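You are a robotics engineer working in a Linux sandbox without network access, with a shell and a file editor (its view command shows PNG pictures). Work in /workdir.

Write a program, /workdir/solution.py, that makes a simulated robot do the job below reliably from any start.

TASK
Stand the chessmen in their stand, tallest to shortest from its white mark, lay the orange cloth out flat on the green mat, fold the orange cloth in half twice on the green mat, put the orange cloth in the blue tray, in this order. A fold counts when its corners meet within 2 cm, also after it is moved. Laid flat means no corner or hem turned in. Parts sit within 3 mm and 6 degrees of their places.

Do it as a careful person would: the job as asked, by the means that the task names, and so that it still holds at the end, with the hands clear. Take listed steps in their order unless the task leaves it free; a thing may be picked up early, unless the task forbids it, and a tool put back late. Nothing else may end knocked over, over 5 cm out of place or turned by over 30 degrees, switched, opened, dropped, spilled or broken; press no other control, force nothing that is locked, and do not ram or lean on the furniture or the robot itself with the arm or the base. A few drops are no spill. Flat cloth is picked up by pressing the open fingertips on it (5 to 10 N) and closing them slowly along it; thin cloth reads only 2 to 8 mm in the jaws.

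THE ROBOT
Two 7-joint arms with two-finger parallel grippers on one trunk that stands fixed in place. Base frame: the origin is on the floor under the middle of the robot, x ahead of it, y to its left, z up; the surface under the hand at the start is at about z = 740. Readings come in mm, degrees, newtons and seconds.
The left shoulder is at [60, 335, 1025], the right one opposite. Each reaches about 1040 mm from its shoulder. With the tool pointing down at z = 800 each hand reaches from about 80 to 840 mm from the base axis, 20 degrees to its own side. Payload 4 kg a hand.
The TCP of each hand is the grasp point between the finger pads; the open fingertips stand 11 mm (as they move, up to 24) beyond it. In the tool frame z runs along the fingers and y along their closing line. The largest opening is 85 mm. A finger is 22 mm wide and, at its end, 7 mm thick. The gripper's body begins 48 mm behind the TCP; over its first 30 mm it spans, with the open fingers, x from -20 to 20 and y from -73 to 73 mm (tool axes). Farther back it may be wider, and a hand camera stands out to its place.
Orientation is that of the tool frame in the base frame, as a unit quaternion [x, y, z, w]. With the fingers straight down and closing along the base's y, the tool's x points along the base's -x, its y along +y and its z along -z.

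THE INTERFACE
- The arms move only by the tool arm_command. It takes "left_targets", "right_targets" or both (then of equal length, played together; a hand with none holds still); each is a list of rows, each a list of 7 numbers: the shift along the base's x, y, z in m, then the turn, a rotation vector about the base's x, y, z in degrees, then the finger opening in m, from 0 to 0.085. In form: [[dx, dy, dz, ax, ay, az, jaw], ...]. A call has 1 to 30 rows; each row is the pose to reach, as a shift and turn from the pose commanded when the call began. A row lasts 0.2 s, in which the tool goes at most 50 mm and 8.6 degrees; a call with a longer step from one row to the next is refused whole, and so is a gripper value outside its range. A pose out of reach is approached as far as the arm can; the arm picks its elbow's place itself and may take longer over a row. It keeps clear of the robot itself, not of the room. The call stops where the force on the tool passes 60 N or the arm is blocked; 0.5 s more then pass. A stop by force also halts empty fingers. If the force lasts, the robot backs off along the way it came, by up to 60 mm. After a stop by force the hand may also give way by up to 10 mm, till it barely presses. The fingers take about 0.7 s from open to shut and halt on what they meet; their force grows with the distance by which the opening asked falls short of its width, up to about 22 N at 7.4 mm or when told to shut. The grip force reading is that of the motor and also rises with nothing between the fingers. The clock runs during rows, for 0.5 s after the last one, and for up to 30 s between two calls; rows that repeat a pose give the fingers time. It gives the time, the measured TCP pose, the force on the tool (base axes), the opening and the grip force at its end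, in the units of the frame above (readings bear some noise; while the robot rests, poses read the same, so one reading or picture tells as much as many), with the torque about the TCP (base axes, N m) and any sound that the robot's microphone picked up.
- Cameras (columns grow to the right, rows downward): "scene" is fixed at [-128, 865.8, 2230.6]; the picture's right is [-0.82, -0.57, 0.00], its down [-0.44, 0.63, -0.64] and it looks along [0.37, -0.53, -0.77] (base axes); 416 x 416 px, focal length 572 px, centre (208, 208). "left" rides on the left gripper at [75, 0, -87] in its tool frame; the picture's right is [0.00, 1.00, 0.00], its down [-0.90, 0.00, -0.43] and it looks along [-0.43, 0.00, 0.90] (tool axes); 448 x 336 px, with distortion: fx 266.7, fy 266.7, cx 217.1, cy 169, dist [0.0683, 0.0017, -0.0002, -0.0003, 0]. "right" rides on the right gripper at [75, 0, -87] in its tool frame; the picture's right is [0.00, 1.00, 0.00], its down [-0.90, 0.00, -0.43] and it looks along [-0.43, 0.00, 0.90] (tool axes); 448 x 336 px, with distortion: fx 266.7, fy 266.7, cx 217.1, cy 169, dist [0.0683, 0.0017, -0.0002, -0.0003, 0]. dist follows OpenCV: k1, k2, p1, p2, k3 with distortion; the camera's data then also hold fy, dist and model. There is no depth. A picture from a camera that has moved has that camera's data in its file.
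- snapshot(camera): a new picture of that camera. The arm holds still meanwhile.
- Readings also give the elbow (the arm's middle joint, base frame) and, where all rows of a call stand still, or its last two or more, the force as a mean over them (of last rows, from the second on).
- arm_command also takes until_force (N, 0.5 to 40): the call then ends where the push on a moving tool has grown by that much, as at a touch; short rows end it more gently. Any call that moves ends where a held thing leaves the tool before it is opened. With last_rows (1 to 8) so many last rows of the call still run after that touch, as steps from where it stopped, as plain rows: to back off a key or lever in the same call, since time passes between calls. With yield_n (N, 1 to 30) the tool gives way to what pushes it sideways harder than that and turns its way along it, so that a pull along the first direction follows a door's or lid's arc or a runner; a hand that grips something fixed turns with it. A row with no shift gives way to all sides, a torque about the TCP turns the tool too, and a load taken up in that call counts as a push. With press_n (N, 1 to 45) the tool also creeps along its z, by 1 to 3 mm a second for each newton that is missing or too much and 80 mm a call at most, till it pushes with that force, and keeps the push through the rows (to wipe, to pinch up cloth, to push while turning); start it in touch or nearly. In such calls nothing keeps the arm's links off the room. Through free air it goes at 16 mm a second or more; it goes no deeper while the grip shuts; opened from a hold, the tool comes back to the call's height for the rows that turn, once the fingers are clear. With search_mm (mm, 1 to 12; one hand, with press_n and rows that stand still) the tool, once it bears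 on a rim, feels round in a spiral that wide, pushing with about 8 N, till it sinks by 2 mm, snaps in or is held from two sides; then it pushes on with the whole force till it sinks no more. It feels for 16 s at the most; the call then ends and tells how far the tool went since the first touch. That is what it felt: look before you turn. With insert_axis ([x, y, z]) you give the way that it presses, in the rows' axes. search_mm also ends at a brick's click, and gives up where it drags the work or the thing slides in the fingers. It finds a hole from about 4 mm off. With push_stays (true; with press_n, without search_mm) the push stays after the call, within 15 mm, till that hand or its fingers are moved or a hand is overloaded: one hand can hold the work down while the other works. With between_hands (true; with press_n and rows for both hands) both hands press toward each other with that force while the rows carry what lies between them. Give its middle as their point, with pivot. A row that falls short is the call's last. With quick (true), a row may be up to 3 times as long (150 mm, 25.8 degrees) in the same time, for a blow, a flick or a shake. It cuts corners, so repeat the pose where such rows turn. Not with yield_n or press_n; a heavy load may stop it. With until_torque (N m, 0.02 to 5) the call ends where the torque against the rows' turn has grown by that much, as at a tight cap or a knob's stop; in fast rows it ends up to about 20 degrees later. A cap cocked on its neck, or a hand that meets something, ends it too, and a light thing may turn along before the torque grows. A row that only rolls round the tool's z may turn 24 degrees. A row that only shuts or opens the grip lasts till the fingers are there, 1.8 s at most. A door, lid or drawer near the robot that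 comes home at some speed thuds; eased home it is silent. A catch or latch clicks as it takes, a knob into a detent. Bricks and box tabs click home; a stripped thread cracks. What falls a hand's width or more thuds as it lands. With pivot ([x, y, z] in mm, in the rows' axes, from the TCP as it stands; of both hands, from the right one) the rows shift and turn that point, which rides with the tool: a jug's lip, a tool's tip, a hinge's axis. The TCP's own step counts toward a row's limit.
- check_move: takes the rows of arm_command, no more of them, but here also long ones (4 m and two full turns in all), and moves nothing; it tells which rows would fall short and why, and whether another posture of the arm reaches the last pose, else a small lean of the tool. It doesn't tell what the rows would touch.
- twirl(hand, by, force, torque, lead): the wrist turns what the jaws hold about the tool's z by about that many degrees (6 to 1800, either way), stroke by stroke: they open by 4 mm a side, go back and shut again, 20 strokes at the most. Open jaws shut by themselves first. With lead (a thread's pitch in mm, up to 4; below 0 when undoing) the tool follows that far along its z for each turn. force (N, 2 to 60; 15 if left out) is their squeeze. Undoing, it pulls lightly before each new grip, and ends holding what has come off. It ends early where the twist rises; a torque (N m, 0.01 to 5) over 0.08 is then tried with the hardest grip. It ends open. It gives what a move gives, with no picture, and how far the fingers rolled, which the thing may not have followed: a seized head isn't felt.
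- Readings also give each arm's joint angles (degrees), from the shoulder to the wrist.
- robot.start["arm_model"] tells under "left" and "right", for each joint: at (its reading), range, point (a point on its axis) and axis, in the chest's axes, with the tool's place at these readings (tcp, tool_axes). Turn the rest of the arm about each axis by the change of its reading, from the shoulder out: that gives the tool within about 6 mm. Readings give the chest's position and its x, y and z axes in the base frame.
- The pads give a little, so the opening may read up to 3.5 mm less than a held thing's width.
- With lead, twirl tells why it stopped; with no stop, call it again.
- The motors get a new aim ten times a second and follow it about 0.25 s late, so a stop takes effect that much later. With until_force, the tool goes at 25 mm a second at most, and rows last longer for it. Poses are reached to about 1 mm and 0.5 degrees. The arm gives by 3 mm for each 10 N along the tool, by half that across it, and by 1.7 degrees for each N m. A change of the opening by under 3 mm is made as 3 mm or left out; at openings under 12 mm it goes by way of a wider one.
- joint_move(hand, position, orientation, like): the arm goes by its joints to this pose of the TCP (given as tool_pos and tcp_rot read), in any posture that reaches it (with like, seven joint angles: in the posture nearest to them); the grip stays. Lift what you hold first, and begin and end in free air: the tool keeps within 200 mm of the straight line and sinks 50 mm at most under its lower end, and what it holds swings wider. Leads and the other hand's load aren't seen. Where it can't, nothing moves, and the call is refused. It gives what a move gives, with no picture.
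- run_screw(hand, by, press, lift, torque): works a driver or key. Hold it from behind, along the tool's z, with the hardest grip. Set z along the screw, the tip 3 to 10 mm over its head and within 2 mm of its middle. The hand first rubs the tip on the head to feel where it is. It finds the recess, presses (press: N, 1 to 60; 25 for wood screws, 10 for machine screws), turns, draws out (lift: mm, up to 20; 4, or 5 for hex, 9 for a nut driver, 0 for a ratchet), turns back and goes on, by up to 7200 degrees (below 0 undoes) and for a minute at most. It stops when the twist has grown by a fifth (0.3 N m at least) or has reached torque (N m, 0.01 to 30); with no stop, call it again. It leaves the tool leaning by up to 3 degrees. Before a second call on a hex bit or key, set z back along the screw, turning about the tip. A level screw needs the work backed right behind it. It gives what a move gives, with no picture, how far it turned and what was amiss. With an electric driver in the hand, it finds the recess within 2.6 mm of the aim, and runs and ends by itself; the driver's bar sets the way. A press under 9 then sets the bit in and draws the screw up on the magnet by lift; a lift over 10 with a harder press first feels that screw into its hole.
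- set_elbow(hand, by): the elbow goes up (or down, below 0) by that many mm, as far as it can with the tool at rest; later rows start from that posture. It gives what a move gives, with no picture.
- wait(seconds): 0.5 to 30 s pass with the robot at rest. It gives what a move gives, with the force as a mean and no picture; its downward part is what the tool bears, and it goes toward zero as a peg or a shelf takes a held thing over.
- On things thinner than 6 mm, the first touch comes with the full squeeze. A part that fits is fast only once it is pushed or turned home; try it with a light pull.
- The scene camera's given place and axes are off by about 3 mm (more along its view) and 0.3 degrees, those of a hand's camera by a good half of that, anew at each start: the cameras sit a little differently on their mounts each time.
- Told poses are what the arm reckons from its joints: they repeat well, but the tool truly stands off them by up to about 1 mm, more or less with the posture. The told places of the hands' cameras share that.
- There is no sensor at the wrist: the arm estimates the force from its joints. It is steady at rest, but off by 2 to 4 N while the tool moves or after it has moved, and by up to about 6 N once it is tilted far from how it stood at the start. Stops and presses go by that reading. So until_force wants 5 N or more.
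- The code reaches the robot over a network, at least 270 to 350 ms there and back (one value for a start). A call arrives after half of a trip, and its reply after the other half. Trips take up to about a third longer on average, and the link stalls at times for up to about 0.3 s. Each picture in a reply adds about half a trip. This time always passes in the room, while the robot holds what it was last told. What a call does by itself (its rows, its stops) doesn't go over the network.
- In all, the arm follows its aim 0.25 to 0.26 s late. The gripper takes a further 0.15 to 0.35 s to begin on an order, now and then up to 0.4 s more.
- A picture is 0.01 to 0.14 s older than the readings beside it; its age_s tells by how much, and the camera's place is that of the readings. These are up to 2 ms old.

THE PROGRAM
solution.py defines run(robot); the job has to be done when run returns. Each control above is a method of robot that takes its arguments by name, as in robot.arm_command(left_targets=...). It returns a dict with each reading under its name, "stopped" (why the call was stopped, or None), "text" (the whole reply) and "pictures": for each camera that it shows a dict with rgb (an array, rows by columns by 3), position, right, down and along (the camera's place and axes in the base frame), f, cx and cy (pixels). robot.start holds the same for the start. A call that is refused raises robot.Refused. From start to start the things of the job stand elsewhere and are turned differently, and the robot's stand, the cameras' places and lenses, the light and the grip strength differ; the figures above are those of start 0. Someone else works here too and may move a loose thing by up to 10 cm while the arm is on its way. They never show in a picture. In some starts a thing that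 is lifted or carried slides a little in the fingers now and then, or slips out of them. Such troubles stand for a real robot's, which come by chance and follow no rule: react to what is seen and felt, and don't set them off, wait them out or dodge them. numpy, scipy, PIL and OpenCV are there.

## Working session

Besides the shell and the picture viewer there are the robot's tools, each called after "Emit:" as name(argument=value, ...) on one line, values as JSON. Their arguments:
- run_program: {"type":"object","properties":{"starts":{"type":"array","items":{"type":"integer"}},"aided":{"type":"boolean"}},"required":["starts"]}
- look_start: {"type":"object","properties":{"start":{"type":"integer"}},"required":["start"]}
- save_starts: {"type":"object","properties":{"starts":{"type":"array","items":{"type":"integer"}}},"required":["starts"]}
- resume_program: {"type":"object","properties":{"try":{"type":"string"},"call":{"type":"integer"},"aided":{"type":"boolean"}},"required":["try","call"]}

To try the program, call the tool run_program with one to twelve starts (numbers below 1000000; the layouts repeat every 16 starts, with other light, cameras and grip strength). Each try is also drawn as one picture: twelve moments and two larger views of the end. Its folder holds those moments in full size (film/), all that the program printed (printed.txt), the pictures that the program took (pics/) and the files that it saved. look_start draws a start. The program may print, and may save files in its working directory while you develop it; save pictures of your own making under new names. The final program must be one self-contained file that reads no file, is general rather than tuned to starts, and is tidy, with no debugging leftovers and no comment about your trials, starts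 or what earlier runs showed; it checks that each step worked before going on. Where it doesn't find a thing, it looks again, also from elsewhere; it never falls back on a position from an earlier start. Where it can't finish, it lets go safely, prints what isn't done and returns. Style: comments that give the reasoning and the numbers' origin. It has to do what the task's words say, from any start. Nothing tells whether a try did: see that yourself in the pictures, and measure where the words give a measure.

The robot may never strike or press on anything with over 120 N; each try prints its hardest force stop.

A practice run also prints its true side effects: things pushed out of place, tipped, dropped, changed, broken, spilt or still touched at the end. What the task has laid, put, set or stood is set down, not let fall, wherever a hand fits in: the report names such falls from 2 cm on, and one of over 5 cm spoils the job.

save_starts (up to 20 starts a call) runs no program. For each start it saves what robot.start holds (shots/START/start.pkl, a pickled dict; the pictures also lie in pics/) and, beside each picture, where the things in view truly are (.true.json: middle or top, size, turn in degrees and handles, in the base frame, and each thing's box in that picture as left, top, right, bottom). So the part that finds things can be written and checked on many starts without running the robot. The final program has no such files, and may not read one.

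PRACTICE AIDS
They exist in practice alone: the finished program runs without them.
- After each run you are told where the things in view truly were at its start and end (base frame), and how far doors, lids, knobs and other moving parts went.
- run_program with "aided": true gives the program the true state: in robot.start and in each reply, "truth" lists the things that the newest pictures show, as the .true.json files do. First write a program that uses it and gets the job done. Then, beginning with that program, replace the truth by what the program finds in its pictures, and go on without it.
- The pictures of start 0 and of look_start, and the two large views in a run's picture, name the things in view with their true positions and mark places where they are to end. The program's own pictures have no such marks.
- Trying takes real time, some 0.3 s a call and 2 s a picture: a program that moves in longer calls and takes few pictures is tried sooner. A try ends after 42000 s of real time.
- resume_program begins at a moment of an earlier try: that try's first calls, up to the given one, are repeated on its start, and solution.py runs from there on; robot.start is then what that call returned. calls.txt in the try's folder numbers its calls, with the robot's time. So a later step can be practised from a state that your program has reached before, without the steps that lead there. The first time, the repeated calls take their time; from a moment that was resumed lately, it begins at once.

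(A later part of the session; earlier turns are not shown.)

```bash
cd /workdir; cat dev/parts/70_cloth_moves.py dev/parts/80_spread.py
```

```text
# ---- Handling the cloth

TRAY_SIZE, TRAY_RIM = 200.0, TABLE + 25.0


def hand_points(pose):
    """Points on a hand's gripper, wrist and camera, for the other hand to keep clear of."""
    half, tip = pose.jaw / 2, tip_length(pose.jaw)
    rings = [(11, half + 8, tip), (20, half + 45, tip - 60), (38, 73, tip - 100), (50, 50, tip - 130), (50, 50, tip - 220)]
    points = [(x * u, y * v, z) for x, y, z in rings for u in (-1, 0, 1) for v in (-1, 0, 1)]
    points += [(x, y, z) for x in (60, 100) for y in (-35, 0, 35) for z in (-70, -130)]
    return pose.p + np.array(points) @ pose.axes.T


class ClothWork:
    """The looks and moves that the three cloth steps share."""
    PINCH_JAW = 50.0
    ANY_WAY = {turn: abs(turn) / 90.0 for turn in range(-165, 181, 15)}
    HOVER = 95.0                            # fingertips over the mat: clear of a heap and of the chessmen

    def __init__(self, station, fixed):
        self.at, self.fixed = station, fixed            # fixed: points of the stand, the chessmen and the leaflet
        self.tray, self.farthest = None, 0.0            # farthest: the largest x at which cloth has lain

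    # -- Looking

    def scan(self, hand, low, high):
        """Maps that part of the table in strips, each seen from near enough for the stripe to show."""
        low, high, pictures = np.array(low), np.array(high), []
        counts = np.ceil((high - low) / (155.0, 430.0))
        xs, ys = [a + (b - a) * (np.arange(count) + 0.5) / count for a, b, count in zip(low, high, counts)]
        now = self.at.pose(hand)
        if now.tips[2] < MAT_TOP + self.HOVER:
            self.go({hand: [in_reach(hand, now.with_tips(now.tips[:2], MAT_TOP + self.HOVER))]})
        for x in sorted(xs, key=lambda x: x * np.sign(xs.mean() - now.p[0])):
            for y in ys:
                pose = Pose((x + 10.0, y, MAT_TOP + 200.0), np.clip(0.0, *yaw_range(hand, (x, y))))
                while strain(hand, pose) > 0 and pose.p[0] > x - 90.0:       # the view reaches on between the fingers
                    pose = pose.but(by=(-10.0, 0.0, 0.0))
                self.go({hand: [in_reach(hand, pose)]}, rest=1)
                pictures.append(self.at.look(hand))
        cloth = ClothMap(pictures, low - 40.0, high + 40.0)
        MAP(self, cloth, "scan", pictures)
        if cloth.openness < 0.05:
            raise LookAgain("the cloth isn't there")
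        self.farthest = max(self.farthest, cloth.points[:, 0].max())
        return cloth

    def find_cloth(self, turn):
        """Finds the cloth and the tray in wide views, and maps the cloth from close by."""
        self.at.go_home("left")
        pictures = self.at.survey("right", turn)
        self.tray = find_flat(pictures, blue, TRAY_RIM - 5.0, TRAY_SIZE) or self.tray
        grid = Grid(*WORK_AREA, 6.0)
        found = grid.xy[largest(grid.mean(pictures, orange, MAT_TOP + 10.0) > 0.4)]
        if len(found) * grid.step ** 2 < 0.1 * CLOTH_SIDE ** 2:
            raise LookAgain("the cloth isn't in view")
        return self.scan("right", found.min(axis=0) - 15.0, found.max(axis=0) + 15.0)

    def scan_mat(self):
        """Maps the mat. The hand on its side reaches farthest over it."""
        middle = self.at.mat.middle
        hand = "left" if middle[1] > 0 else "right"
        self.at.go_home(OTHER[hand])
        cloth = self.scan(hand, middle - 205.0, middle + 205.0)
        if cloth.cut_off:
            raise LookAgain("the cloth isn't all on the mat")
        return cloth

    # -- Moving

    def go(self, ways, **options):
        stopped = self.at.follow(ways, **options)
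        STATE(self, "go", *ways)
        if stopped:
            raise LookAgain(stopped)

    def carry(self, ways, **options):
        """Moves hands that hold the cloth. So light a thing can leave the fingers without a stop."""
        self.go(ways, **options)
        if not all(self.holds(hand) for hand in ways):
            raise LookAgain("the cloth isn't in the fingers")

    def obstacles(self, other):
        points = [self.fixed, hand_points(other)]
        if self.tray is not None:
            rim = np.linspace(-0.5, 0.5, 15) * TRAY_SIZE
            points.append(self.tray.out([point for a in rim for b in rim[[0, -1]]
                                         for point in ((a, b, TRAY_RIM), (b, a, TRAY_RIM))]))
        # Beyond the cloth and the mat, the room isn't known to be free.
        limit = max(self.farthest, self.at.mat.middle[0] + MAT_SIZE) + 5.0
        points.append(np.moveaxis(np.mgrid[limit:limit + 1, -700:700:30, TABLE:TABLE + 200:30], 0, -1).reshape(-1, 3))
        return np.concatenate(points)

    def is_free(self, xy):
        """Whether the table is known to be bare around that place."""
        points = self.obstacles(self.at.home("left"))
        return self.at.mat.within(xy)[0] > -MAT_SIZE / 2 - 20.0 and np.linalg.norm(points[:, :2] - xy, axis=1).min() > 35.0

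    def plan_touch(self, hand, xy, camera_way, jaw, turns, other=None, lean=(0.0, 0.0)):
        """A pose with both fingertips on that place, the camera about that way, and how awkward it is.
        turns: {degrees by which the hand may be turned from that: what that costs}."""
        low, high = yaw_range(hand, xy)
        obstacles, plans = self.obstacles(other or self.at.pose(OTHER[hand])), [(None, math.inf)]
        obstacles = obstacles[np.linalg.norm(obstacles[:, :2] - xy, axis=1) < 260.0]
        for turn, cost in turns.items():
            yaw = low + (heading(camera_way) - 180.0 + turn - low) % 360.0
            if yaw <= high and cost < min(cost for _, cost in plans):
                pose = Pose((0, 0, 0), yaw, lean, jaw).with_tips(xy, self.at.ground(xy))
                pose = in_reach(hand, pose, True, 35)
                tight = 10.0 - min(clearance(pose, obstacles), clearance(pose.but(by=UP * 60.0), obstacles))
                plans.append((pose, cost + norm(pose.lean) / 10.0 + max(strain(hand, pose), 0.0) + max(tight, 0.0)))
        return min(plans, key=lambda plan: plan[1])

    def plan_hem_hold(self, hand, place, inward, camera_way, lean, other):
        """As plan_touch, for a ridge along the hem: one finger stands 10 mm outside it, the other 40 mm inside."""
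        along = across(inward) * np.sign(across(inward) @ camera_way)
        pose, cost = self.plan_touch(hand, place + inward * 15.0, along, self.PINCH_JAW, {0: 0.0}, other, -along * lean)
        outer, inner = self.at.ground(place + np.outer((-14.0, 44.0), inward))
        return pose, cost + (1.0 if outer < inner else 6.0 if outer > inner else 0.0)     # the mat's edge is a step

    def hover(self, poses):
        ways = {}
        for hand, pose in poses.items():
            now = self.at.pose(hand)
            ways[hand] = [in_reach(hand, now.with_tips(now.tips[:2], max(now.tips[2], MAT_TOP + self.HOVER))),
                          in_reach(hand, pose.with_tips(pose.tips[:2], MAT_TOP + self.HOVER))]
        self.go(ways, rest=1)

    def press(self, poses, force):
        """Sets the fingertips on the cloth."""
        self.go({hand: [pose.but(by=UP * 2.5)] for hand, pose in poses.items()}, step=18.0)
        self.at.shift({hand: [(0, 0, 0, pose.jaw)] * 3 for hand, pose in poses.items()}, press_n=force)
        STATE(self, "press", *poses)

    def pinch(self, poses):
        """Shuts the pressed fingers step by step, which gathers a ridge of the top layer, and lifts that a little.
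        The last step is long, as the jaws reopen for one under 12 mm. Quite flat cloth may not buckle the first time,
        and a single layer (1 mm) in the jaws is a mere tip, which won't bear the cloth."""
        for _ in range(3):
            self.press(poses, 7.0)
            self.at.shift({hand: [(0, 0, 0, jaw) for jaw in (40.0, 28.0, 14.0, 0.0, 0.0, 0.0)] for hand in poses},
                          press_n=7.0)
            STATE(self, "pinch", *poses)
            self.at.shift({hand: [(0, 0, z, 0.0) for z in (3.0, 3.0, 8.0, 16.0, 28.0)] for hand in poses})
            STATE(self, "lifted", *poses)
            poses = {hand: pose for hand, pose in poses.items() if self.at.width(hand) < 1.4}
            if not poses:
                return
            LOG("MISSED", list(poses))
            self.go({hand: [pose.but(by=UP * 30.0)] for hand, pose in poses.items()}, rest=3)
        raise LookAgain("the fingers took no cloth")

    def holds(self, hand):
        return self.at.jaw[hand] == 0.0 and self.at.width(hand) > 1.0

    def rise(self, *hands):
        poses = {hand: self.at.pose(hand) for hand in hands}
        self.go({hand: [in_reach(hand, pose.with_tips(pose.tips[:2], max(pose.tips[2], MAT_TOP + self.HOVER)))]
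                 for hand, pose in poses.items()})

    def slide(self, hand, place, shift=np.zeros(2)):
        """Presses the top layer down there and draws it along: the pads grip it better than what lies under it.
        The hand turns as little as there is room for."""
        pose, cost = self.plan_touch(hand, place, toward(self.at.pose(hand).yaw + 180.0), 14.0, self.ANY_WAY)
        LOG("slide", hand, place, shift, cost)
        if cost > 15.0:
            raise LookAgain("there is no room for the hand")
        self.hover({hand: pose})
        self.press({hand: pose}, 4.0)
        count = max(math.ceil(norm(shift) / 5.0), 1)
        self.at.shift({hand: [(*shift * min(row / count, 1.0), 0.0, 14.0) for row in range(1, count + 3)]}, press_n=4.0)
        STATE(self, "drawn", hand)
        self.rise(hand)

    def steady_tray(self, cloth):
        """Holds the tray down with the left hand where the cloth touches its rim: a hem that is caught under
        so light a thing would take it along."""
        if self.tray is None or not 60.0 < abs(self.tray.within(cloth.points)).max(axis=1).min() < TRAY_SIZE / 2 + 15.0:
            return
        pose, cost = self.plan_touch("left", self.tray.middle, toward(-90.0), 14.0, self.ANY_WAY)
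        LOG("steady tray", pose.lean, cost)
        if cost < 15.0:
            self.hover({"left": pose})
            self.press({"left": pose.but(by=UP * 4.0)}, 10.0)          # its floor is 4 mm thick

    def let_go(self, way, on=45.0):
        """Opens the hands while they go on that way: the ridges fall forward and unfold, clear of the rear fingers."""
        hands = [hand for hand in HANDS if self.at.jaw[hand] == 0.0]
        self.at.shift({hand: [(*way * 20.0, 0.0, 45.0)] * 2 + [(*way * on, z, 45.0) for z in (10.0, 30.0, 60.0, 90.0)]
                       for hand in hands})
        STATE(self, "let go", *hands)

    def carrying(self, hand, xy, height, yaw, lean=(0.0, 0.0)):
        """The shut hand with its fingertips so high over the mat."""
        pose = Pose((0, 0, 0), np.clip(yaw, *yaw_range(hand, xy)), lean, 0.0)
        return in_reach(hand, pose.with_tips(xy, MAT_TOP + height))

    def put_down(self):
        """Lays on the mat what a hand still holds, and lets go."""
        for hand in HANDS:
            if self.holds(hand):
                now, xy = self.at.pose(hand), self.at.mat.out((60.0, 60.0 * SIDE[hand]))
                if now.tips[2] > MAT_TOP + 50.0:
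                    self.at.move(hand, self.carrying(hand, xy, 30.0, now.yaw))
            self.at.shift({hand: [(0, 0, 0, self.PINCH_JAW)] * 3})
            self.at.go_home(hand)


class Curtain:
    """The cloth between both hands. turn is the way from the right hand to the left one; both lean outward."""

    def __init__(self, work, lean):
        self.work, self.at, self.lean = work, work.at, lean
        self.middle, self.span, self.turn = self.measure()
        # The ridges in the fingers are to run along the line between the hands.
        self.twists = {hand: 180.0 * round((self.at.pose(hand).yaw - self.turn) / 180.0) for hand in HANDS}

    def measure(self):
        left, right = (self.at.pose(hand).tips[:2] for hand in HANDS)
        return (left + right) / 2, norm(left - right), 90.0 + wrap(heading(left - right) - 90.0)

    def ways(self, stations):
        """stations: (middle, height of the fingertips, turn)"""
        return {hand: [self.work.carrying(hand, middle + SIDE[hand] * toward(turn) * self.span / 2, height,
                                          turn + self.twists[hand], SIDE[hand] * toward(turn) * self.lean)
                       for middle, height, turn in stations] for hand in HANDS}

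    def carry(self, stations, **options):
        self.work.carry(self.ways(stations), **options)

    def hang(self, middle, turn, widest):
        """Lifts the cloth clear of the mat before it goes far, and moves the hands apart till it is taut."""
        self.carry([(self.middle + (middle - self.middle) * part, height, self.turn + (turn - self.turn) * part)
                    for part, height in ((0.0, 90.0), (0.15, 200.0), (0.6, CLOTH_SIDE), (1.0, CLOTH_SIDE))], rest=2)
        self.span = max(widest, self.span + 4.0)
        taut = self.at.follow(self.ways([(middle, CLOTH_SIDE, turn)]), step=2.5, until_force=6.0)
        STATE(self.work, "taut", *HANDS)
        self.span = self.measure()[1] - (3.0 if taut else 0.0)


# ---- Step 2: laying the cloth out

class Spreading:
    """Opens the cloth in three lays, each of which bares what the next one holds. Drawn by a corner, it lies as a
    kite. Hung from that corner and a point beside the kite's tail, it lies doubled askew, so that a whole hem sticks
    out. Hung from that hem, it is a plain curtain."""
    INSET = 32.0                            # from a corner's tip to where both fingers just stand on the cloth
    ASKEW = {turn: abs(turn) / 15.0 for turn in (0, 15, -15, 30, -30, 45, -45)}     # from square across a corner
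    EITHER_WAY = {**ASKEW, **{turn + 180: cost + 0.5 for turn, cost in ASKEW.items()}}

    def __init__(self, work):
        self.work, self.at = work, work.at

    def plan_corner(self, corner):
        return self.work.plan_touch("right", corner.inside(self.INSET), corner.inward, self.work.PINCH_JAW,
                                    self.EITHER_WAY)

    def choose_corner(self, cloth):
        """The surest corner in reach, else a point of the rim that sticks out, else the middle (in the tray)."""
        holds, points = cloth.corners()[:6], cloth.points
        for angle in range(0, 360, 30):
            reach = (points - points.mean(axis=0)) @ toward(angle)
            tip = points[reach > reach.max() - 3.0].mean(axis=0)
            inward = heading(points[np.linalg.norm(points - tip, axis=1) < 70.0].mean(axis=0) - tip)
            holds.append(Corner(tip, [toward(inward - 45.0), toward(inward + 45.0)], 0.15 + reach.max() / 1000, False))
        holds.append(Corner(points.mean(axis=0) + (self.INSET, 0.0), [toward(135.0), toward(225.0)], 0.0, False))
        return max(holds, key=lambda hold: hold.score - self.plan_corner(hold)[1] / 15.0)

    def part_layers(self, corner):
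        """A pinch takes all the corners that lie on each other. So the top one is first drawn off the others."""
        shift = -corner.inward * 55.0
        if not self.work.is_free(corner.tip + shift):
            return corner
        self.work.slide("right", corner.inside(28.0), shift)
        return Corner(corner.tip + shift, corner.hems, corner.score, True)

    def take(self, corner):
        """Pinches a corner with the right hand, where a close look finds it."""
        work = self.work
        for _ in range(2):
            pose, cost = self.plan_corner(corner)
            if cost > 12.0:
                raise LookAgain("there is no room at the corner")
            work.hover({"right": pose})
            close = ClothMap([self.at.look("right")], corner.tip - 90.0, corner.tip + 90.0)
            MAP(work, close, "close")
            if not close.read(close.cloth, corner.inside(self.INSET) + [(0, 0), (6, 6), (-6, -6)]).any():
                raise LookAgain("the cloth isn't where it was")
            alike = [other for other in close.corners() if other.score > SURE
                     and norm(other.tip - corner.tip) < 35.0 and other.inward @ corner.inward > 0.7]
            alike.sort(key=lambda other: norm(other.tip - corner.tip))
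            moved, corner = (norm(alike[0].tip - corner.tip), alike[0]) if alike else (0.0, corner)
            if moved < 15.0:
                break
        pose, _ = self.plan_corner(corner)
        work.hover({"right": pose})
        work.pinch({"right": pose})
        return corner

    def kite(self, cloth, corner):
        """Lifts the cloth by that corner and draws it along the mat's diagonal. Gives the outline of the kite,
        which the right hand still holds."""
        work, mat = self.work, self.at.mat
        corner = self.take(corner)
        work.steady_tray(cloth)
        now = self.at.pose("right")
        yaw = -225.0 if toward(now.yaw) @ corner.inward > 0 else -45.0       # either way the cloth trails straight
        start, end = mat.out([(-130.0, 130.0), (165.0, -165.0)])
        # 400 mm is the cloth's diagonal, less what the fingers hold.
        work.carry({"right": [work.carrying("right", now.tips[:2], height, now.yaw) for height in (100, 200, 300, 400)]})
        self.at.go_home("left")
        work.carry({"right": [work.carrying("right", start, 400.0, yaw)]}, rest=3)
        work.carry({"right": [work.carrying("right", start + (end - start) * part, 360.0 - 325.0 * part, yaw)
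                              for part in (0.0, 0.33, 0.66, 1.0)]}, step=30.0)
        LOG("kite")
        return Outline(work.scan("left", mat.middle - (175.0, 205.0), mat.middle + (130.0, 205.0)))

    def open_up(self, cloth, layered):
        """The first two lays. A short kite wasn't held by a corner, but its tail is one: it gets a second go."""
        self.at.go_home("left")
        corner = self.choose_corner(cloth)
        kite = self.kite(cloth, self.part_layers(corner) if layered else corner)
        held = self.at.pose("right").tips[:2]
        if kite.corners and np.linalg.norm(kite.points - held, axis=1).max() < 290.0:
            self.at.go_home("left")
            self.work.let_go(np.zeros(2))
            kite = self.kite(kite.cloth, max(kite.corners, key=lambda corner: norm(corner.tip - held)))
        self.double(kite)

    def double(self, kite):
        """Takes the kite's hem up to 135 mm from its tail too, and lays it so that the bared hem faces the robot."""
        work, mat, held = self.work, self.at.mat, self.at.pose("right").tips[:2]
        tail, plans = np.argmax(np.linalg.norm(kite.points - held, axis=1)), []
        # A hold on the near side leaves the smaller part on top, where it shows.
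        for side, cost in ((1, 0.0), (-1, 1.5)):
            shown = kite.hem[(tail + side * np.arange(135)) % len(kite.hem)].sum()
            place = kite.points[(tail + side * max(shown, 100)) % len(kite.hem)]
            way = unit(held - place)
            pose, awkward = work.plan_touch("left", kite.foothold(place + way * self.INSET, 22.0), way, work.PINCH_JAW,
                                            self.ASKEW)
            plans.append((cost + awkward + (135 - shown) / 20.0, pose))
        cost, pose = min(plans, key=lambda plan: plan[0])
        LOG("double", [plan[0] for plan in plans])
        if cost > 20.0:
            raise LookAgain("there is no room beside the right hand")
        work.hover({"left": pose})
        work.pinch({"left": pose})
        # Turned by 25 degrees, the doubled cloth keeps off the tray and the stand. It hangs about 220 mm deep.
        lane, curtain = Frame(mat.out((55.0, -25.0)), mat.turn + 25.0), Curtain(work, 8.0)
        curtain.hang(lane.out((-190.0, 0.0)), lane.turn + 90.0, 320.0)
        curtain.carry([(lane.out((x, 0.0)), height, lane.turn + 90.0) for x, height in
                       ((-240.0, 270.0), (-235.0, 245.0), (-165.0, 180.0), (-80.0, 100.0), (-20.0, 30.0), (0.0, 8.0))],
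                      step=30.0, rest=1)
        work.let_go(toward(lane.turn), 30.0)

    def plan_hem(self, outline):
        """The best hem for both hands, or None: their poses and lean, the way to lay it (1 is away from the robot),
        and which of them are at a corner. Under 150 mm apart, the hands' cameras would meet."""
        work, best = self.work, (170.0, None)
        for first, last, merit in outline.stretches(150.0):
            for way, ends in ((1.0, (first, last)), (-1.0, (last, first))):
                line = outline.points[ends[0]] - outline.points[ends[1]]
                lean, turn = max(215.0 - norm(line), 0.0) / 3.5, abs(wrap(heading(line) - 90.0))
                if turn > 100.0:
                    continue
                poses, worth = {}, merit - turn / 6.0 + 8.0 * way
                for hand, end in zip(HANDS, ends):
                    place, inward = outline.points[end], outline.inward[end]
                    poses[hand], cost = work.plan_hem_hold(hand, place, inward, -SIDE[hand] * line, lean,
                                                           poses.get("left") or self.at.home("right"))
                    worth -= 8.0 * cost
                LOG("   hem", outline.points[list(ends)], merit, worth)
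                if worth > best[0]:
                    best = (worth, (poses, lean, way, outline.to_corner[list(ends)] < outline.HOLD + 10.0))
        return best[1]

    def lay(self, poses, lean, way, at_corner):
        """Lays the cloth with its other face up: then the pinched hem ends on top and springs open, not underneath."""
        work, mat = self.work, self.at.mat
        work.hover(poses)
        work.pinch(poses)
        curtain, full = Curtain(work, lean), CLOTH_SIDE - 2 * Outline.HOLD
        # A little to the near right of the mat's middle, the folds have more room beside the leaflet and the stand.
        lane = Frame(mat.out((-7.0, -7.0)), mat.turn + 90.0 - 90.0 * way)
        aside = (full - curtain.span) / 2 * (int(at_corner[0]) - int(at_corner[1]))
        curtain.hang(lane.out((-180.0, aside * way)), mat.turn + 90.0, min(curtain.span + 60.0, full + 3.0))
        LOG("lay", way > 0, curtain.span, at_corner)
        # 250 to 270 mm hang below the fingers. The lower hem brushes the mat first, which turns it back, not under.
        curtain.carry([(lane.out((x, aside * way)), height, mat.turn + 90.0) for x, height in
                       ((-180.0, 280.0), (-100.0, 215.0), (-6.0, 135.0), (78.0, 35.0), (100.0, 6.0))], step=30.0, rest=1)
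        work.let_go(toward(lane.turn))

    def is_flat(self, outline, slack=0.0):
        """Every side has its full length and shows its stripe all along, and the mat shows all around."""
        return (len(outline.corners) == 4 and (~outline.hem).sum() <= 3 * slack and outline.cloth.openness > 0.955 - slack / 400
                and outline.sides.min() > CLOTH_SIDE - 7.0 - slack and self.at.past_mat(outline.points).max() < -8.0)

    def smooth(self, outline):
        """Corners that were pinched stay curled up: presses them down, drawing them outward a little."""
        for hand, corners in zip(HANDS, (outline.corners[:2], outline.corners[2:])):
            self.at.go_home(OTHER[hand])
            for corner in corners:
                self.work.slide(hand, corner.inside(24.0), -corner.inward * 5.0)

    def run(self):
        """Gives the flat cloth's outline."""
        cloth, smoothed, poor_lays = None, False, 0
        for turn in range(30):
            try:
                cloth = cloth or self.work.find_cloth(turn)
                outline = Outline(cloth)
                LOG("OUTLINE", cloth.openness, outline.corners and outline.sides, (~outline.hem).sum())
                if smoothed and self.is_flat(outline):
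                    return outline
                # Hem lays that leave the cloth half shut have held two layers.
                poor_lays *= cloth.openness < 0.6
                smoothed = not smoothed and self.is_flat(outline, 10.0)
                hem = not smoothed and poor_lays < 2 and self.plan_hem(outline)
                if smoothed:
                    self.smooth(outline)
                elif hem:
                    poor_lays += 1
                    self.lay(*hem)
                else:
                    layered, poor_lays = poor_lays >= 2, 0
                    self.open_up(cloth, layered)
                cloth = self.work.scan_mat()
            except LookAgain as why:
                LOG("LOOK AGAIN", why)
                self.work.put_down()
                cloth = None
        raise GiveUp("the cloth doesn't lie flat on the mat")
```

```bash
cd /workdir; cat dev/parts/85_fold.py dev/parts/e11lib.py dev/parts/e11r.py
```

```text
# ---- Steps 3 and 4: the folds, and the way into the tray

class Folding:
    """For each fold, both hands lift the cloth by its middle line, so that the halves hang alike, and lay it down
    with that crease ahead. The first crease ends far from the robot, the second on the right."""
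    HALF = CLOTH_SIDE / 2
    # The way down: how far before its end, the fingertips' height, and the wrists' forward lean. 132 mm hang below
    # the fingers. The hems brush the mat first, which turns both halves back; the lean lays the crease flat.
    DESCENT = ((200.0, 138.0, 0.0), (150.0, 120.0, 5.0), (100.0, 90.0, 20.0), (60.0, 52.0, 35.0), (30.0, 26.0, 45.0),
               (0.0, 12.0, 45.0))
    GAP = 16.0                              # between corners in a picture: the task's 20 mm, less what that may miss
    CREASE_IN = 3.0
    OVERLAP = 6.5                           # of a pad on the lower layer's hem: enough to hold it by

    def __init__(self, work):
        self.work, self.at = work, work.at

    def look_at(self, frame):
        self.at.go_home("left")
        cloth = self.work.scan("right", frame.middle - (105.0, 170.0), frame.middle + (95.0, 170.0))
        if cloth.cut_off:
            raise LookAgain("the cloth isn't where it was laid")
        return Folded(cloth, frame.turn)

    def plan(self, hand, xy, camera_way, jaw, other=None):
        pose, cost = self.work.plan_touch(hand, xy, camera_way, jaw, {0: 0.0}, other)
        LOG("plan", hand, xy, cost)
        if cost > 15.0:
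            raise LookAgain("there is no room for the hand")
        return pose

    def withdraw(self, *hands):
        """Opens just enough, and draws the leaning fingers back along themselves."""
        self.at.shift({hand: [(*self.at.pose(hand).axes[:, 2] * -back, 22.0) for back in (0, 0, 0, 10, 25, 40, 70)]
                       for hand in hands})

    def drape(self, poses, ends, way):
        """Lifts the pinched middle line and lays it, going that way, till the fingertips are at those ends."""
        work = self.work
        lifted = {hand: self.at.pose(hand) for hand in HANDS}
        work.carry({hand: [in_reach(hand, pose.with_tips(pose.tips[:2], MAT_TOP + 150.0))]
                    for hand, pose in lifted.items()}, step=25.0, rest=1)
        TT(work, "UP", "right")  # DEBUG
        ways = {hand: [in_reach(hand, pose.but(lean=pose.lean + way * lean, jaw=0.0)
                                .with_tips(ends[hand] - way * back, MAT_TOP + height))
                       for back, height, lean in self.DESCENT] for hand, pose in poses.items()}
        work.carry({hand: way[:1] for hand, way in ways.items()}, step=20.0, rest=3)
        work.carry({hand: way[1:] for hand, way in ways.items()}, step=20.0, rest=1)
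        TT(work, "DOWN", "right")  # DEBUG
        self.withdraw(*HANDS)
        TT(work, "LET GO", "right")  # DEBUG

    def once(self, flat):
        work, mat = self.work, self.at.mat
        edges = dict(zip(HANDS, (flat.tips[:2].mean(axis=0), flat.tips[2:].mean(axis=0))))
        line, span = unit(edges["left"] - edges["right"]), norm(edges["left"] - edges["right"]) - 2 * Outline.HOLD
        poses = {hand: self.plan(hand, edges[hand] - SIDE[hand] * line * Outline.HOLD, SIDE[hand] * line,
                                 work.PINCH_JAW, self.at.home(OTHER[hand])) for hand in HANDS}
        work.hover(poses)
        work.pinch(poses)
        # On the mat's near half, the second fold is in both hands' reach and clear of the leaflet.
        frame = Frame(mat.out((-45.0, -7.0)), mat.turn)
        turned = {hand: pose.but(yaw=pose.yaw + mat.turn + 90.0 - heading(line), lean=(0.0, 0.0))
                  for hand, pose in poses.items()}
        self.drape(turned, {hand: frame.out((65.0, SIDE[hand] * span / 2)) for hand in HANDS}, toward(mat.turn))
        half = self.look_at(frame)
        self.judge(half, (-1, 1), (-1, -1))  # DEBUG
        if not half.is_plain((self.HALF, CLOTH_SIDE)) or max(half.gap(-1, 1), half.gap(-1, -1)) > self.GAP:
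            raise LookAgain("the first fold isn't neat")
        return half

    def judge(self, folded, *which):  # DEBUG
        for x, y in which:  # DEBUG
            corner = folded.corner(x, y)  # DEBUG
            try: top = folded.cloth.top_corner(corner, 40.0)  # DEBUG
            except LookAgain: top = None  # DEBUG
            LOG("JUDGE", corner.tip, top, folded.size, folded.frame.turn, TC(self.at))  # DEBUG

    def draw_back(self, crease, way, by):
        """Draws the top layer toward the crease by about that much, into a pleat. The far finger holds the cloth
        in place meanwhile: the hand follows the closing jaws by half their way."""
        work = self.work
        pose = self.plan("right", crease - way * 36.0, across(way), 50.0, self.at.home("left"))
        work.hover({"right": pose})
        work.press({"right": pose}, 8.0)
        drawn = np.arange(4.0, by + 1.0, 4.0)
        self.at.shift({"right": [(*way * (part - lag) / 2, 0.0, 50.0 - part) for part in drawn for lag in (4.0, 0.0)]},
                      press_n=8.0)
        self.at.shift({"right": [(0.0, 0.0, 5.0, 50.0 - drawn[-1])] * 2 + [(0.0, 0.0, z, 50.0) for z in (5, 5, 30, 60)]})
        TT(work, "BACK", "right")  # DEBUG
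        work.go({"right": [in_reach("right", Pose((*crease + (30.0, -170.0), 930.0), pose.yaw - 90.0, jaw=50.0))]})

    def bared_hem(self, hem):
        """The middle of the lower layer's hem, from close by, and how much of that layer is bare where the pads
        will stand. hem is a frame at that middle, its first axis pointing into the cloth."""
        pose = self.plan("left", hem.out((-20.0, 0.0)), -toward(hem.turn), 44.0)
        self.work.hover({"left": pose})
        self.work.go({"left": [pose.but(by=UP * 30.0)]}, rest=1)
        picture = self.at.look("left")
        close = ClothMap([picture], hem.middle - (50.0, 100.0), hem.middle + (110.0, 100.0))
        MAP(self.work, close, "hem", [picture])
        depth, aside = np.moveaxis(hem.within(close.grid.xy), -1, 0)
        edges, bare = [], []
        for side in (-1, 1):
            strip = close.cloth & (abs(aside - side * 25.0) < 6.0)
            if not strip.any():
                raise LookAgain("the hem isn't where it was")
            edges.append(np.percentile(depth[strip], 1.0) - 3.0)        # the map trims it by 3 mm
            # The top layer's stripe is the second one; nearer than 5 mm it merges with the first.
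            apart = depth[strip & (close.stripe > 0.4)] - edges[-1] - HEM
            bare.append(np.percentile(apart[apart > 5.0], 20.0) if (apart > 5.0).sum() >= 10 else 0.0)
        LOG("BARED", edges, bare)
        return Frame(hem.out((np.mean(edges), 0.0)), hem.turn), min(bare)

    def take_lower_hem(self, hem, crease):
        """A pinch takes the top layer only, and the lower one would fall open. So its hem is bared first; held
        there by the left hand, it bears the top layer like a saddle."""
        work, way, by = self.work, toward(hem.turn), 24.0
        for _ in range(4):
            if by:
                self.at.go_home("left")
                self.draw_back(crease, way, by)
            hem, bare = self.bared_hem(hem)
            by = 12.0 if bare < self.OVERLAP + 2.0 else 0.0
            if by:
                continue
            pose = self.plan("left", hem.out((self.OVERLAP - 11.0, 0.0)), -way, 44.0)
            work.go({"left": [pose.but(by=UP * 20.0)]}, rest=1)
            work.press({"left": pose}, 7.0)
            self.at.shift({"left": [(0, 0, 0, jaw) for jaw in (36.0, 26.0, 14.0, 0.0, 0.0, 0.0)]}, press_n=7.0)
            self.at.shift({"left": [(0, 0, z, 0.0) for z in (3.0, 3.0, 6.0, 6.0)]})
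            TT(work, "PINCHED H", "left")  # DEBUG
            if self.at.width("left") > 1.4:
                return
            work.go({"left": [pose.but(by=UP * 30.0)]}, rest=3)
        raise LookAgain("the lower layer's hem wasn't taken")

    def twice(self, half):
        work, mat, way = self.work, self.at.mat, toward(half.frame.turn)
        hem, crease = ((half.corner(x, 1).tip + half.corner(x, -1).tip) / 2 for x in (-1, 1))
        self.take_lower_hem(Frame(hem, half.frame.turn), crease)
        # The hands stand 140 mm apart: the left one leans away to make room for the right one.
        left = self.at.pose("left")
        left = left.but(lean=-way * 18.0).with_tips(left.tips[:2], MAT_TOP + 5.0)
        work.carry({"left": [left]})
        right = self.plan("right", crease - way * self.CREASE_IN, way, work.PINCH_JAW)
        work.hover({"right": right})
        work.pinch({"right": right})
        TT(work, "PINCHED C", "right")  # DEBUG
        # Both hands reach best about 60 mm right of the robot's middle; the packet has to end on the mat.
        onward = np.clip(crease[1] + 60.0, *half.frame.within(crease)[1] - half.frame.within(mat.middle)[1] + (20.0, 55.0))
        poses = {"left": left, "right": right}
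        self.drape(poses, {hand: pose.tips[:2] - across(way) * onward for hand, pose in poses.items()}, -across(way))
        work.go({hand: [in_reach(hand, self.at.pose(hand).but(lean=pose.lean, by=(0.0, 120.0 * SIDE[hand], 120.0)))]
                 for hand, pose in poses.items()})
        packet = self.look_at(Frame(half.frame.out((0.0, 65.0 - onward)), half.frame.turn))
        self.judge(packet, (-1, 1))  # DEBUG
        if not packet.is_plain(self.HALF) or packet.gap(-1, 1) > self.GAP:
            raise LookAgain("the second fold isn't neat")
        return packet

    def close_up(self, xy, height):  # DEBUG
        for yaw in (0.0, -90.0):  # DEBUG
            pose = in_reach("right", Pose((0, 0, 0), np.clip(yaw, *yaw_range("right", xy))).with_tips(xy + toward(yaw) * 35.0, MAT_TOP + height))  # DEBUG
            self.work.hover({"right": pose}); self.work.go({"right": [pose]}, rest=1); picture = self.at.look("right")  # DEBUG
            MAP(self.work, ClothMap([picture], xy - 70.0, xy + 70.0), "stack", [picture])  # DEBUG
        self.work.rise("right")  # DEBUG

    def find_tray(self):
        for turn in range(3):
            near = [(*self.work.tray.middle + (-40.0, 0.0), 0.0)] if self.work.tray and not turn else None
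            tray = find_flat(self.at.survey("right", turn, near), blue, TRAY_RIM - 5.0, TRAY_SIZE)
            if tray is not None:
                self.work.tray = tray
                return tray
        raise GiveUp("the blue tray isn't in view")

    def scoop(self, corner):
        """Gathers 40 mm of the packet's closed corner with the right hand. The inner finger stands still on the four
        layers (3.5 mm), and the outer one sweeps over the mat: the hand is tilted so that both touch."""
        work, inward = self.work, corner.inward
        upright = self.plan("right", corner.inside(15.0), -across(inward), 50.0)

        def stance(jaw):
            tilt = min(math.asin(3.5 / (jaw + 7.0)), 0.1)
            pose = upright.but(lean=upright.lean - inward * math.degrees(tilt), jaw=jaw)
            return pose.with_tips(corner.inside(40.0 - jaw / 2), MAT_TOP + 3.5 - jaw * math.sin(tilt))

        way = [stance(50.0)]
        for jaw in np.arange(46.0, 13.0, -4.0):
            way += [way[-1].but(jaw=jaw), stance(jaw)]
        work.hover({"right": way[0]})
        work.press({"right": way[0]}, 10.0)
        self.at.play({"right": way}, press_n=10.0)
        self.at.shift({"right": [(0, 0, 0, 0.0)] * 3}, press_n=10.0)
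        self.at.shift({"right": [(*inward * 0.6 * z, z, 0.0) for z in (3.0, 3.0, 8.0, 16.0, 28.0)]})
        TT(work, "PINCHED3", "right")  # DEBUG
        return upright.yaw

    def tow(self, corner, yaw, tray):
        """Draws the packet by that corner like a trailer: to a place before the tray's far left corner, round on
        the spot, and in along the tray's diagonal. Its weight rests 115 mm behind the fingertips."""
        work, start, end = self.work, heading(-corner.inward), max(tray.turn, -12.0) - 135.0
        stage = tray.middle - toward(end) * 260.0
        turns = np.linspace(heading(stage - corner.inside(140.0)), end - 12.0, 9)       # it lags by 12 degrees
        stations = [(stage + toward(turn) * 115.0, 45.0, turn, 15.0) for turn in turns]
        stations += [(tray.middle + toward(end) * ahead, height, end, lean)
                     for ahead, height, lean in ((-80.0, 50.0, 20.0), (0.0, 50.0, 25.0), (48.0, 34.0, 30.0),
                                                 (78.0, 14.0, 30.0))]
        poses = [work.carrying("right", xy, height, yaw + turn - start, toward(turn) * lean)
                 for xy, height, turn, lean in stations]
        work.carry({"right": poses[:1]}, step=20.0)
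        TT(work, "STAGE3", "right")  # DEBUG
        work.carry({"right": poses[1:10]}, step=15.0)
        TT(work, "OVER3", "right")  # DEBUG
        c = TCLOTH(self.at)  # DEBUG
        if c: LOG("HEADING", end, heading(self.at.pose("right").tips[:2] - np.array(c["own_corners"])[:, :2].mean(axis=0)))  # DEBUG
        work.carry({"right": poses[10:]}, step=15.0, rest=1)
        TT(work, "DOWN3", "right")  # DEBUG
        self.withdraw("right")
        TT(work, "LET GO3", "right")  # DEBUG

    def pack(self, packet):
        """All four layers meet at the closed corner: drawn from there, they keep their places on each other."""
        tray, corner = self.find_tray(), packet.corner(1, -1)
        LOG("tray", tray.middle, tray.turn)
        self.tow(corner, self.scoop(corner), tray)
        packet = self.look_at(tray)
        self.judge(packet, (1, 1))  # DEBUG
        inside = tray.within(packet.cloth.points)  # DEBUG
        LOG("IN TRAY", inside.min(axis=0), inside.max(axis=0), packet.frame.turn - tray.turn)
        if not (packet.lies_on(blue) and packet.is_plain(self.HALF) and packet.gap(1, 1) <= self.GAP):
            raise LookAgain("the cloth doesn't lie folded in the tray")
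def scoop2(w,holds,gather,thick,jaw0=50.0,lift=(3.0,3.0,8.0,16.0,28.0),hover=True):
    at=w.at
    def stance(h,jaw):
        upright,edge,inward=holds[h]
        tilt=min(math.asin(thick/(jaw+7.0)),0.1)
        side=upright.lean-inward*(upright.lean@inward)
        pose=upright.but(lean=side-inward*math.degrees(tilt),jaw=jaw)
        return pose.with_tips(edge+inward*(gather-jaw/2),MAT_TOP+thick-jaw*math.sin(tilt))
    ways={h:[stance(h,jaw0)] for h in holds}
    for h,way in ways.items():
        for jaw in np.arange(jaw0-4,13.0,-4.0): way+=[way[-1].but(jaw=jaw),stance(h,jaw)]
    if hover: w.hover({h:way[0] for h,way in ways.items()})
    w.press({h:way[0] for h,way in ways.items()},10.0)
    LOG(at.play(ways,press_n=10.0))
    at.shift({h:[(0,0,0,0.0)]*3 for h in holds},press_n=10.0); STATE(w,'shut',*holds)
    at.shift({h:[(*holds[h][2]*0.6*z,z,0.0) for z in lift] for h in holds}); STATE(w,'lifted',*holds)
def drape2(f,poses,ends,way,tips={'left':1.0,'right':1.0},descent=None,top=150.0):
    work=f.work; at=f.at
    lifted={h:at.pose(h) for h in HANDS}
    work.carry({h:[in_reach(h,p.but(lean=poses[h].lean).with_tips(p.tips[:2],MAT_TOP+z)) for z in (70.0,top)] for h,p in lifted.items()},step=25.0,rest=1); TT(work,'UP','right'); at.shoot('left')
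    ways={h:[in_reach(h,p.but(lean=p.lean+way*lean*tips[h],jaw=0.0).with_tips(ends[h]-way*back,MAT_TOP+height)) for back,height,lean in descent or f.DESCENT] for h,p in poses.items()}
    work.carry({h:x[:1] for h,x in ways.items()},step=20.0,rest=3)
    work.carry({h:x[1:] for h,x in ways.items()},step=20.0,rest=1); TT(work,'DOWN','right'); at.shoot('left')
    f.withdraw(*HANDS); TT(work,'LET GO','right'); at.shoot('left')
def twiceB(f,half,gather=39.0,behind=8.0,back=25.0,tip=0.5):
    work,at=f.work,f.at; mat=at.mat; way=toward(half.frame.turn); side=across(way)
    hem,crease=((half.corner(x,1).tip+half.corner(x,-1).tip)/2 for x in (-1,1))
    at.go_home('right')
    hold=hem+side*behind
    left=f.plan('left',hold+way*15.0,-side,50.0)
    scoop2(work,{'left':(left,hold,way)},gather,1.8,lift=(3.0,3.0,6.0,6.0)); TT(work,'PINCHED H','left')
    now=at.pose('left'); left=now.but(lean=-way*back).with_tips(now.tips[:2],MAT_TOP+6.0)
    work.carry({'left':[left]})
    right=f.plan('right',crease-way*f.CREASE_IN,way,work.PINCH_JAW)
    work.hover({'right':right}); work.pinch({'right':right}); TT(work,'PINCHED C','right')
    onward=np.clip(crease[1]+60.0,*half.frame.within(crease)[1]-half.frame.within(mat.middle)[1]+(20.0,55.0))
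    poses={'left':left,'right':right}
    drape2(f,poses,{h:p.tips[:2]-side*onward for h,p in poses.items()},-side,{'left':tip,'right':1.0})
    work.go({h:[in_reach(h,at.pose(h).but(lean=p.lean,by=(0.0,120.0*SIDE[h],120.0)))] for h,p in poses.items()})
    packet=f.look_at(Frame(half.frame.out((0.0,65.0-onward)),half.frame.turn))
    f.judge(packet,(-1,1)); packet.is_plain(f.HALF)
    return packet
def pack2h(f,packet,gather=39.0,inset=20.0,lean=10.0):
    work,at=f.work,f.at; tray=f.find_tray(); LOG('tray',tray.middle,tray.turn)
    way=toward(packet.frame.turn); side=across(way)
    edges={'left':packet.corner(-1,-1).tip+way*inset,'right':packet.corner(1,-1).tip-way*inset}
    holds={}
    for h,out in zip(HANDS,(-way,way)):
        rel=packet.frame.within(packet.cloth.points)-packet.frame.within(edges[h])
        edges[h]=edges[h]+side*(np.percentile(rel[abs(rel[:,0])<11,1],0.5)-2.0)
        pose,cost=work.plan_touch(h,edges[h]+side*15,out,50.0,{0:0.0},holds['left'][0] if holds else at.home('right'),out*lean)
        LOG(h,edges[h],cost,pose.lean,pose.yaw); holds[h]=(pose,edges[h],side)
    at.go_home(*HANDS)
    work.go({h:[in_reach(h,p[0].but(by=(0.0,150.0*SIDE[h],170.0)))] for h,p in holds.items()})
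    scoop2(work,holds,gather,3.5); TT(work,'PINCHED3','right'); at.shoot('left')
    span=norm(at.pose('left').tips[:2]-at.pose('right').tips[:2]); turn=tray.turn-packet.frame.turn
    u=toward(tray.turn); v=across(u)
    poses={h:holds[h][0].but(yaw=holds[h][0].yaw+turn,lean=-u*(22.0 if h=='left' else 0.0)) for h in HANDS}
    ends={h:tray.out((-SIDE[h]*span/2,52.0)) for h in HANDS}
    drape2(f,poses,ends,v,descent=((190,135,0),(150,118,5),(110,95,20),(70,60,35),(35,30,45),(0,14,45)),top=160.0)
    work.go({h:[in_reach(h,at.pose(h).but(lean=p.lean,by=(0.0,100.0 if h=='left' else 0.0,120.0)))] for h,p in poses.items()})
    p=f.look_at(tray); f.judge(p,(-1,-1)); inside=tray.within(p.cloth.points)
    LOG('IN TRAY',inside.min(axis=0),inside.max(axis=0),p.frame.turn-tray.turn); p.is_plain(f.HALF)
def heel(pose,way,xy,z,lean):
    """the pose leaned back against way, with the pads' rear lower edge at xy"""
    p=pose.but(lean=-way*lean)
    return p.with_tips(xy+way*11.0*math.cos(math.radians(lean)),z)
def edge_at(half,xy,way,jaw):
    rel=Frame(xy,heading(way)).within(half.cloth.points); band=abs(abs(rel[:,1])-jaw/2-3)<6
    return xy+way*(np.percentile(rel[band,0],0.3)-2.0)
def twiceW(f,half,jaw=33.0,wedge=22.0,lean0=25.0,over=2.0,start=14.0,end=3.0,force=3.0,shift=0.0,out=0.0):
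    work,at=f.work,f.at; mat=at.mat; way=toward(half.frame.turn); side=across(way)
    hem,crease=((half.corner(x,1).tip+half.corner(x,-1).tip)/2+side*shift for x in (-1,1))
    hem=edge_at(half,hem,way,jaw); crease=edge_at(half,crease,-way,jaw); LOG('HEM',hem,crease)
    at.go_home('right')
    up=f.plan('left',hem,-way,jaw)
    left=heel(up,way,hem-way*start,MAT_TOP,wedge)
    work.hover({'left':left}); work.press({'left':left},force)
    def gap():
        pic=at.look('left'); now=at.pose('left'); fr=Frame(now.tips[:2]-way*11*math.cos(math.radians(norm(now.lean))),heading(way))
        d=np.arange(-10.0,40.0,0.25)
        pts=fr.out(np.stack([*np.meshgrid(d,(-9.0,-5.0,5.0,9.0)),np.full((4,len(d)),MAT_TOP+0.5)],-1))
        share,=pic.sample(pts,orange(pic.rgb)); gaps=(share<0.5).cumprod(axis=1).sum(axis=1)*0.25-10
        g,=pic.sample(pts,pic.rgb[...,1].copy()); g=g.mean(axis=0); k=[i for i in range(6,len(d)-6) if g[i]==g[i-6:i+7].min() and min(g[i-6],g[i+6])-g[i]>2 and d[i]>np.median(gaps)+1]
        e=np.median(gaps); LOG('GAPS',gaps,'hem at',fr.out((e,0.0)),'tips z',now.tips[2],'dips',d[k]); return e
    e=gap(); n=max(int((e-end)/2),1)
    at.shift({'left':[(*way*(e-end)*min(k/n,1),0,jaw) for k in range(1,n+3)]},press_n=force); STATE(work,'wedged','left'); e=gap()
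    at.shift({'left':[(0,0,2.5,jaw)]*2+[(*way*(e+over-1.0)*k,2.5,jaw) for k in (0.33,0.67,1,1)]+[(*way*(e+over-1.0),0.0,jaw)]*2})
    at.shift({'left':[(0,0,0,jaw)]*3},press_n=10.0); STATE(work,'rolled','left'); gap()
    right,cost=work.plan_touch('right',crease-way*6.0,way,jaw,{0:0.0},None,way*out); LOG('right',cost)
    work.hover({'right':right}); work.press({'right':right},10.0)
    at.shift({h:[(0,0,0,j) for j in (jaw,28.0,22.0,14.0,0.0,0.0,0.0)] for h in HANDS},press_n=10.0); STATE(work,'shut',*HANDS)
    at.shift({h:[(0,0,z,0.0) for z in (3.0,3.0,8.0,16.0,28.0)] for h in HANDS}); TT(work,'PINCHED','left'); at.shoot('right')
    onward=np.clip(crease[1]+60.0,*half.frame.within(crease)[1]-half.frame.within(mat.middle)[1]+(-5.0,55.0))
    ends={h:at.pose(h).tips[:2]-side*onward-way*30.0 for h in HANDS}
    poses={'left':left,'right':right.but(lean=(0.0,0.0))}
    drape2(f,poses,ends,-side,descent=((175.0,138.0,0.0),(140.0,118.0,5.0),(100.0,90.0,20.0),(60.0,52.0,35.0),(30.0,26.0,45.0),(0.0,12.0,45.0)))
    work.go({h:[in_reach(h,at.pose(h).but(lean=p.lean,by=(0.0,120.0*SIDE[h],120.0)))] for h,p in poses.items()})
    packet=f.look_at(Frame(half.frame.out((-30.0,65.0-onward)),half.frame.turn))
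    f.judge(packet,(-1,1)); packet.is_plain(f.HALF)
    if (TC(at) or [0]*5)[4]>40: raise LookAgain('bad')
    return packet
def packR(f,packet,inset=18.0,lean=10.0,jaw=38.0,tip=45.0,deep=13.0,end=58.0):
    work,at=f.work,f.at; tray=f.find_tray(); LOG('tray',tray.middle,tray.turn)
    way=toward(packet.frame.turn); side=across(way)
    rel=packet.frame.within(packet.cloth.points); near=rel[rel[:,1]<rel[:,1].min()+35]
    xs={'left':np.percentile(near[:,0],2)+inset-4,'right':np.percentile(near[:,0],98)-inset+4}
    poses={}
    for h,out in zip(HANDS,(-way,way)):
        edge=packet.frame.out((xs[h],np.percentile(rel[abs(rel[:,0]-xs[h])<11,1],1.0)-2.0))
        up=f.plan(h,edge,out,jaw,at.home(OTHER[h]))
        for t in np.arange(tip,15,-1.0):
            poses[h]=up.but(lean=out*lean-side*t).with_tips(edge+side*(jaw/2*math.cos(math.radians(t))-10.0),MAT_TOP+7.0*math.sin(math.radians(t))+0.3)
            if strain(h,poses[h])<-3: break
        LOG(h,edge,t)
    at.go_home(*HANDS)
    work.go({h:[in_reach(h,p.but(lean=(p.lean[0],0.0),by=(0.0,150.0*SIDE[h],170.0)))] for h,p in poses.items()})
    work.hover(poses); work.go({h:[p.but(by=UP*10),p] for h,p in poses.items()},step=15.0,rest=2); TT(work,'BEFORE','right'); at.shoot('left')
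    work.go({h:[p.but(by=(*side*(10.0+deep),0.0))] for h,p in poses.items()},step=4.0,rest=2); TT(work,'UNDER','right'); at.shoot('left')
    at.shift({h:[(0,0,0,j) for j in (26.0,14.0,0.0,0.0,0.0)] for h in HANDS}); STATE(work,'shut',*HANDS); TT(work,'PINCHED3','right'); at.shoot('left')
    span=norm(at.pose('left').tips[:2]-at.pose('right').tips[:2]); turn=tray.turn-packet.frame.turn
    u=toward(tray.turn); v=across(u)
    tow2(f,poses,packet.frame.turn,tray)
    p=f.look_at(tray); f.judge(p,(-1,1)); inside=tray.within(p.cloth.points)
    LOG('IN TRAY',inside.min(axis=0),inside.max(axis=0),p.frame.turn-tray.turn); p.is_plain(f.HALF)
def tow2(f,poses,turn0,tray,high=80.0,end=-62.0,tip=20.0):
    work,at=f.work,f.at
    L,R=(at.pose(h).tips[:2] for h in HANDS); mid=(L+R)/2; span=norm(L-R)
    def st(xy,z,turn,l):
        u=toward(turn); v=across(u)
        return {h:in_reach(h,poses[h].but(yaw=poses[h].yaw+turn-turn0,lean=-u*(22.0 if h=='left' else 0.0)-v*l,jaw=0.0).with_tips(xy-SIDE[h]*u*span/2,MAT_TOP+z)) for h in HANDS}
    def go(sts,**k): work.carry({h:[s[h] for s in sts] for h in HANDS},**k)
    v0=across(toward(turn0))
    go([st(mid+v0*8,45,turn0,25),st(mid+v0*15,high,turn0,15),st(tray.out((0,110)),high,tray.turn,10)],step=15.0); TT(work,'STAGE3','right'); at.shoot('left')
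    go([st(tray.out((0,y)),z,tray.turn,tip) for y,z in ((40,high),(0,high-12),(end+30,42),(end,14))],step=12.0,rest=1); TT(work,'DOWN3','right'); at.shoot('left')
    LOG('leans',at.pose('left').lean,at.pose('right').lean)
    v=across(toward(tray.turn))
    at.shift({h:[(0,0,0,24.0)]*3+[(*v*-d,z,24.0) for d,z in ((3,8),(8,20),(12,40),(12,70))] for h in HANDS}); TT(work,'LET GO3','right'); at.shoot('left')
    work.go({h:[in_reach(h,at.pose(h).but(by=(0.0,100.0 if h=='left' else 0.0,120.0)))] for h in HANDS})
def run(robot):
    at,w=setup(robot); f=Folding(w)
    half=f.look_at(Frame(at.mat.out((-40.0,-7.0)),0.0)); TT(w,'HALF','right')
    try:
        p=twiceW(f,half); packR(f,p)
    except LookAgain as why: print(why); LOG('FAILED',why)
```

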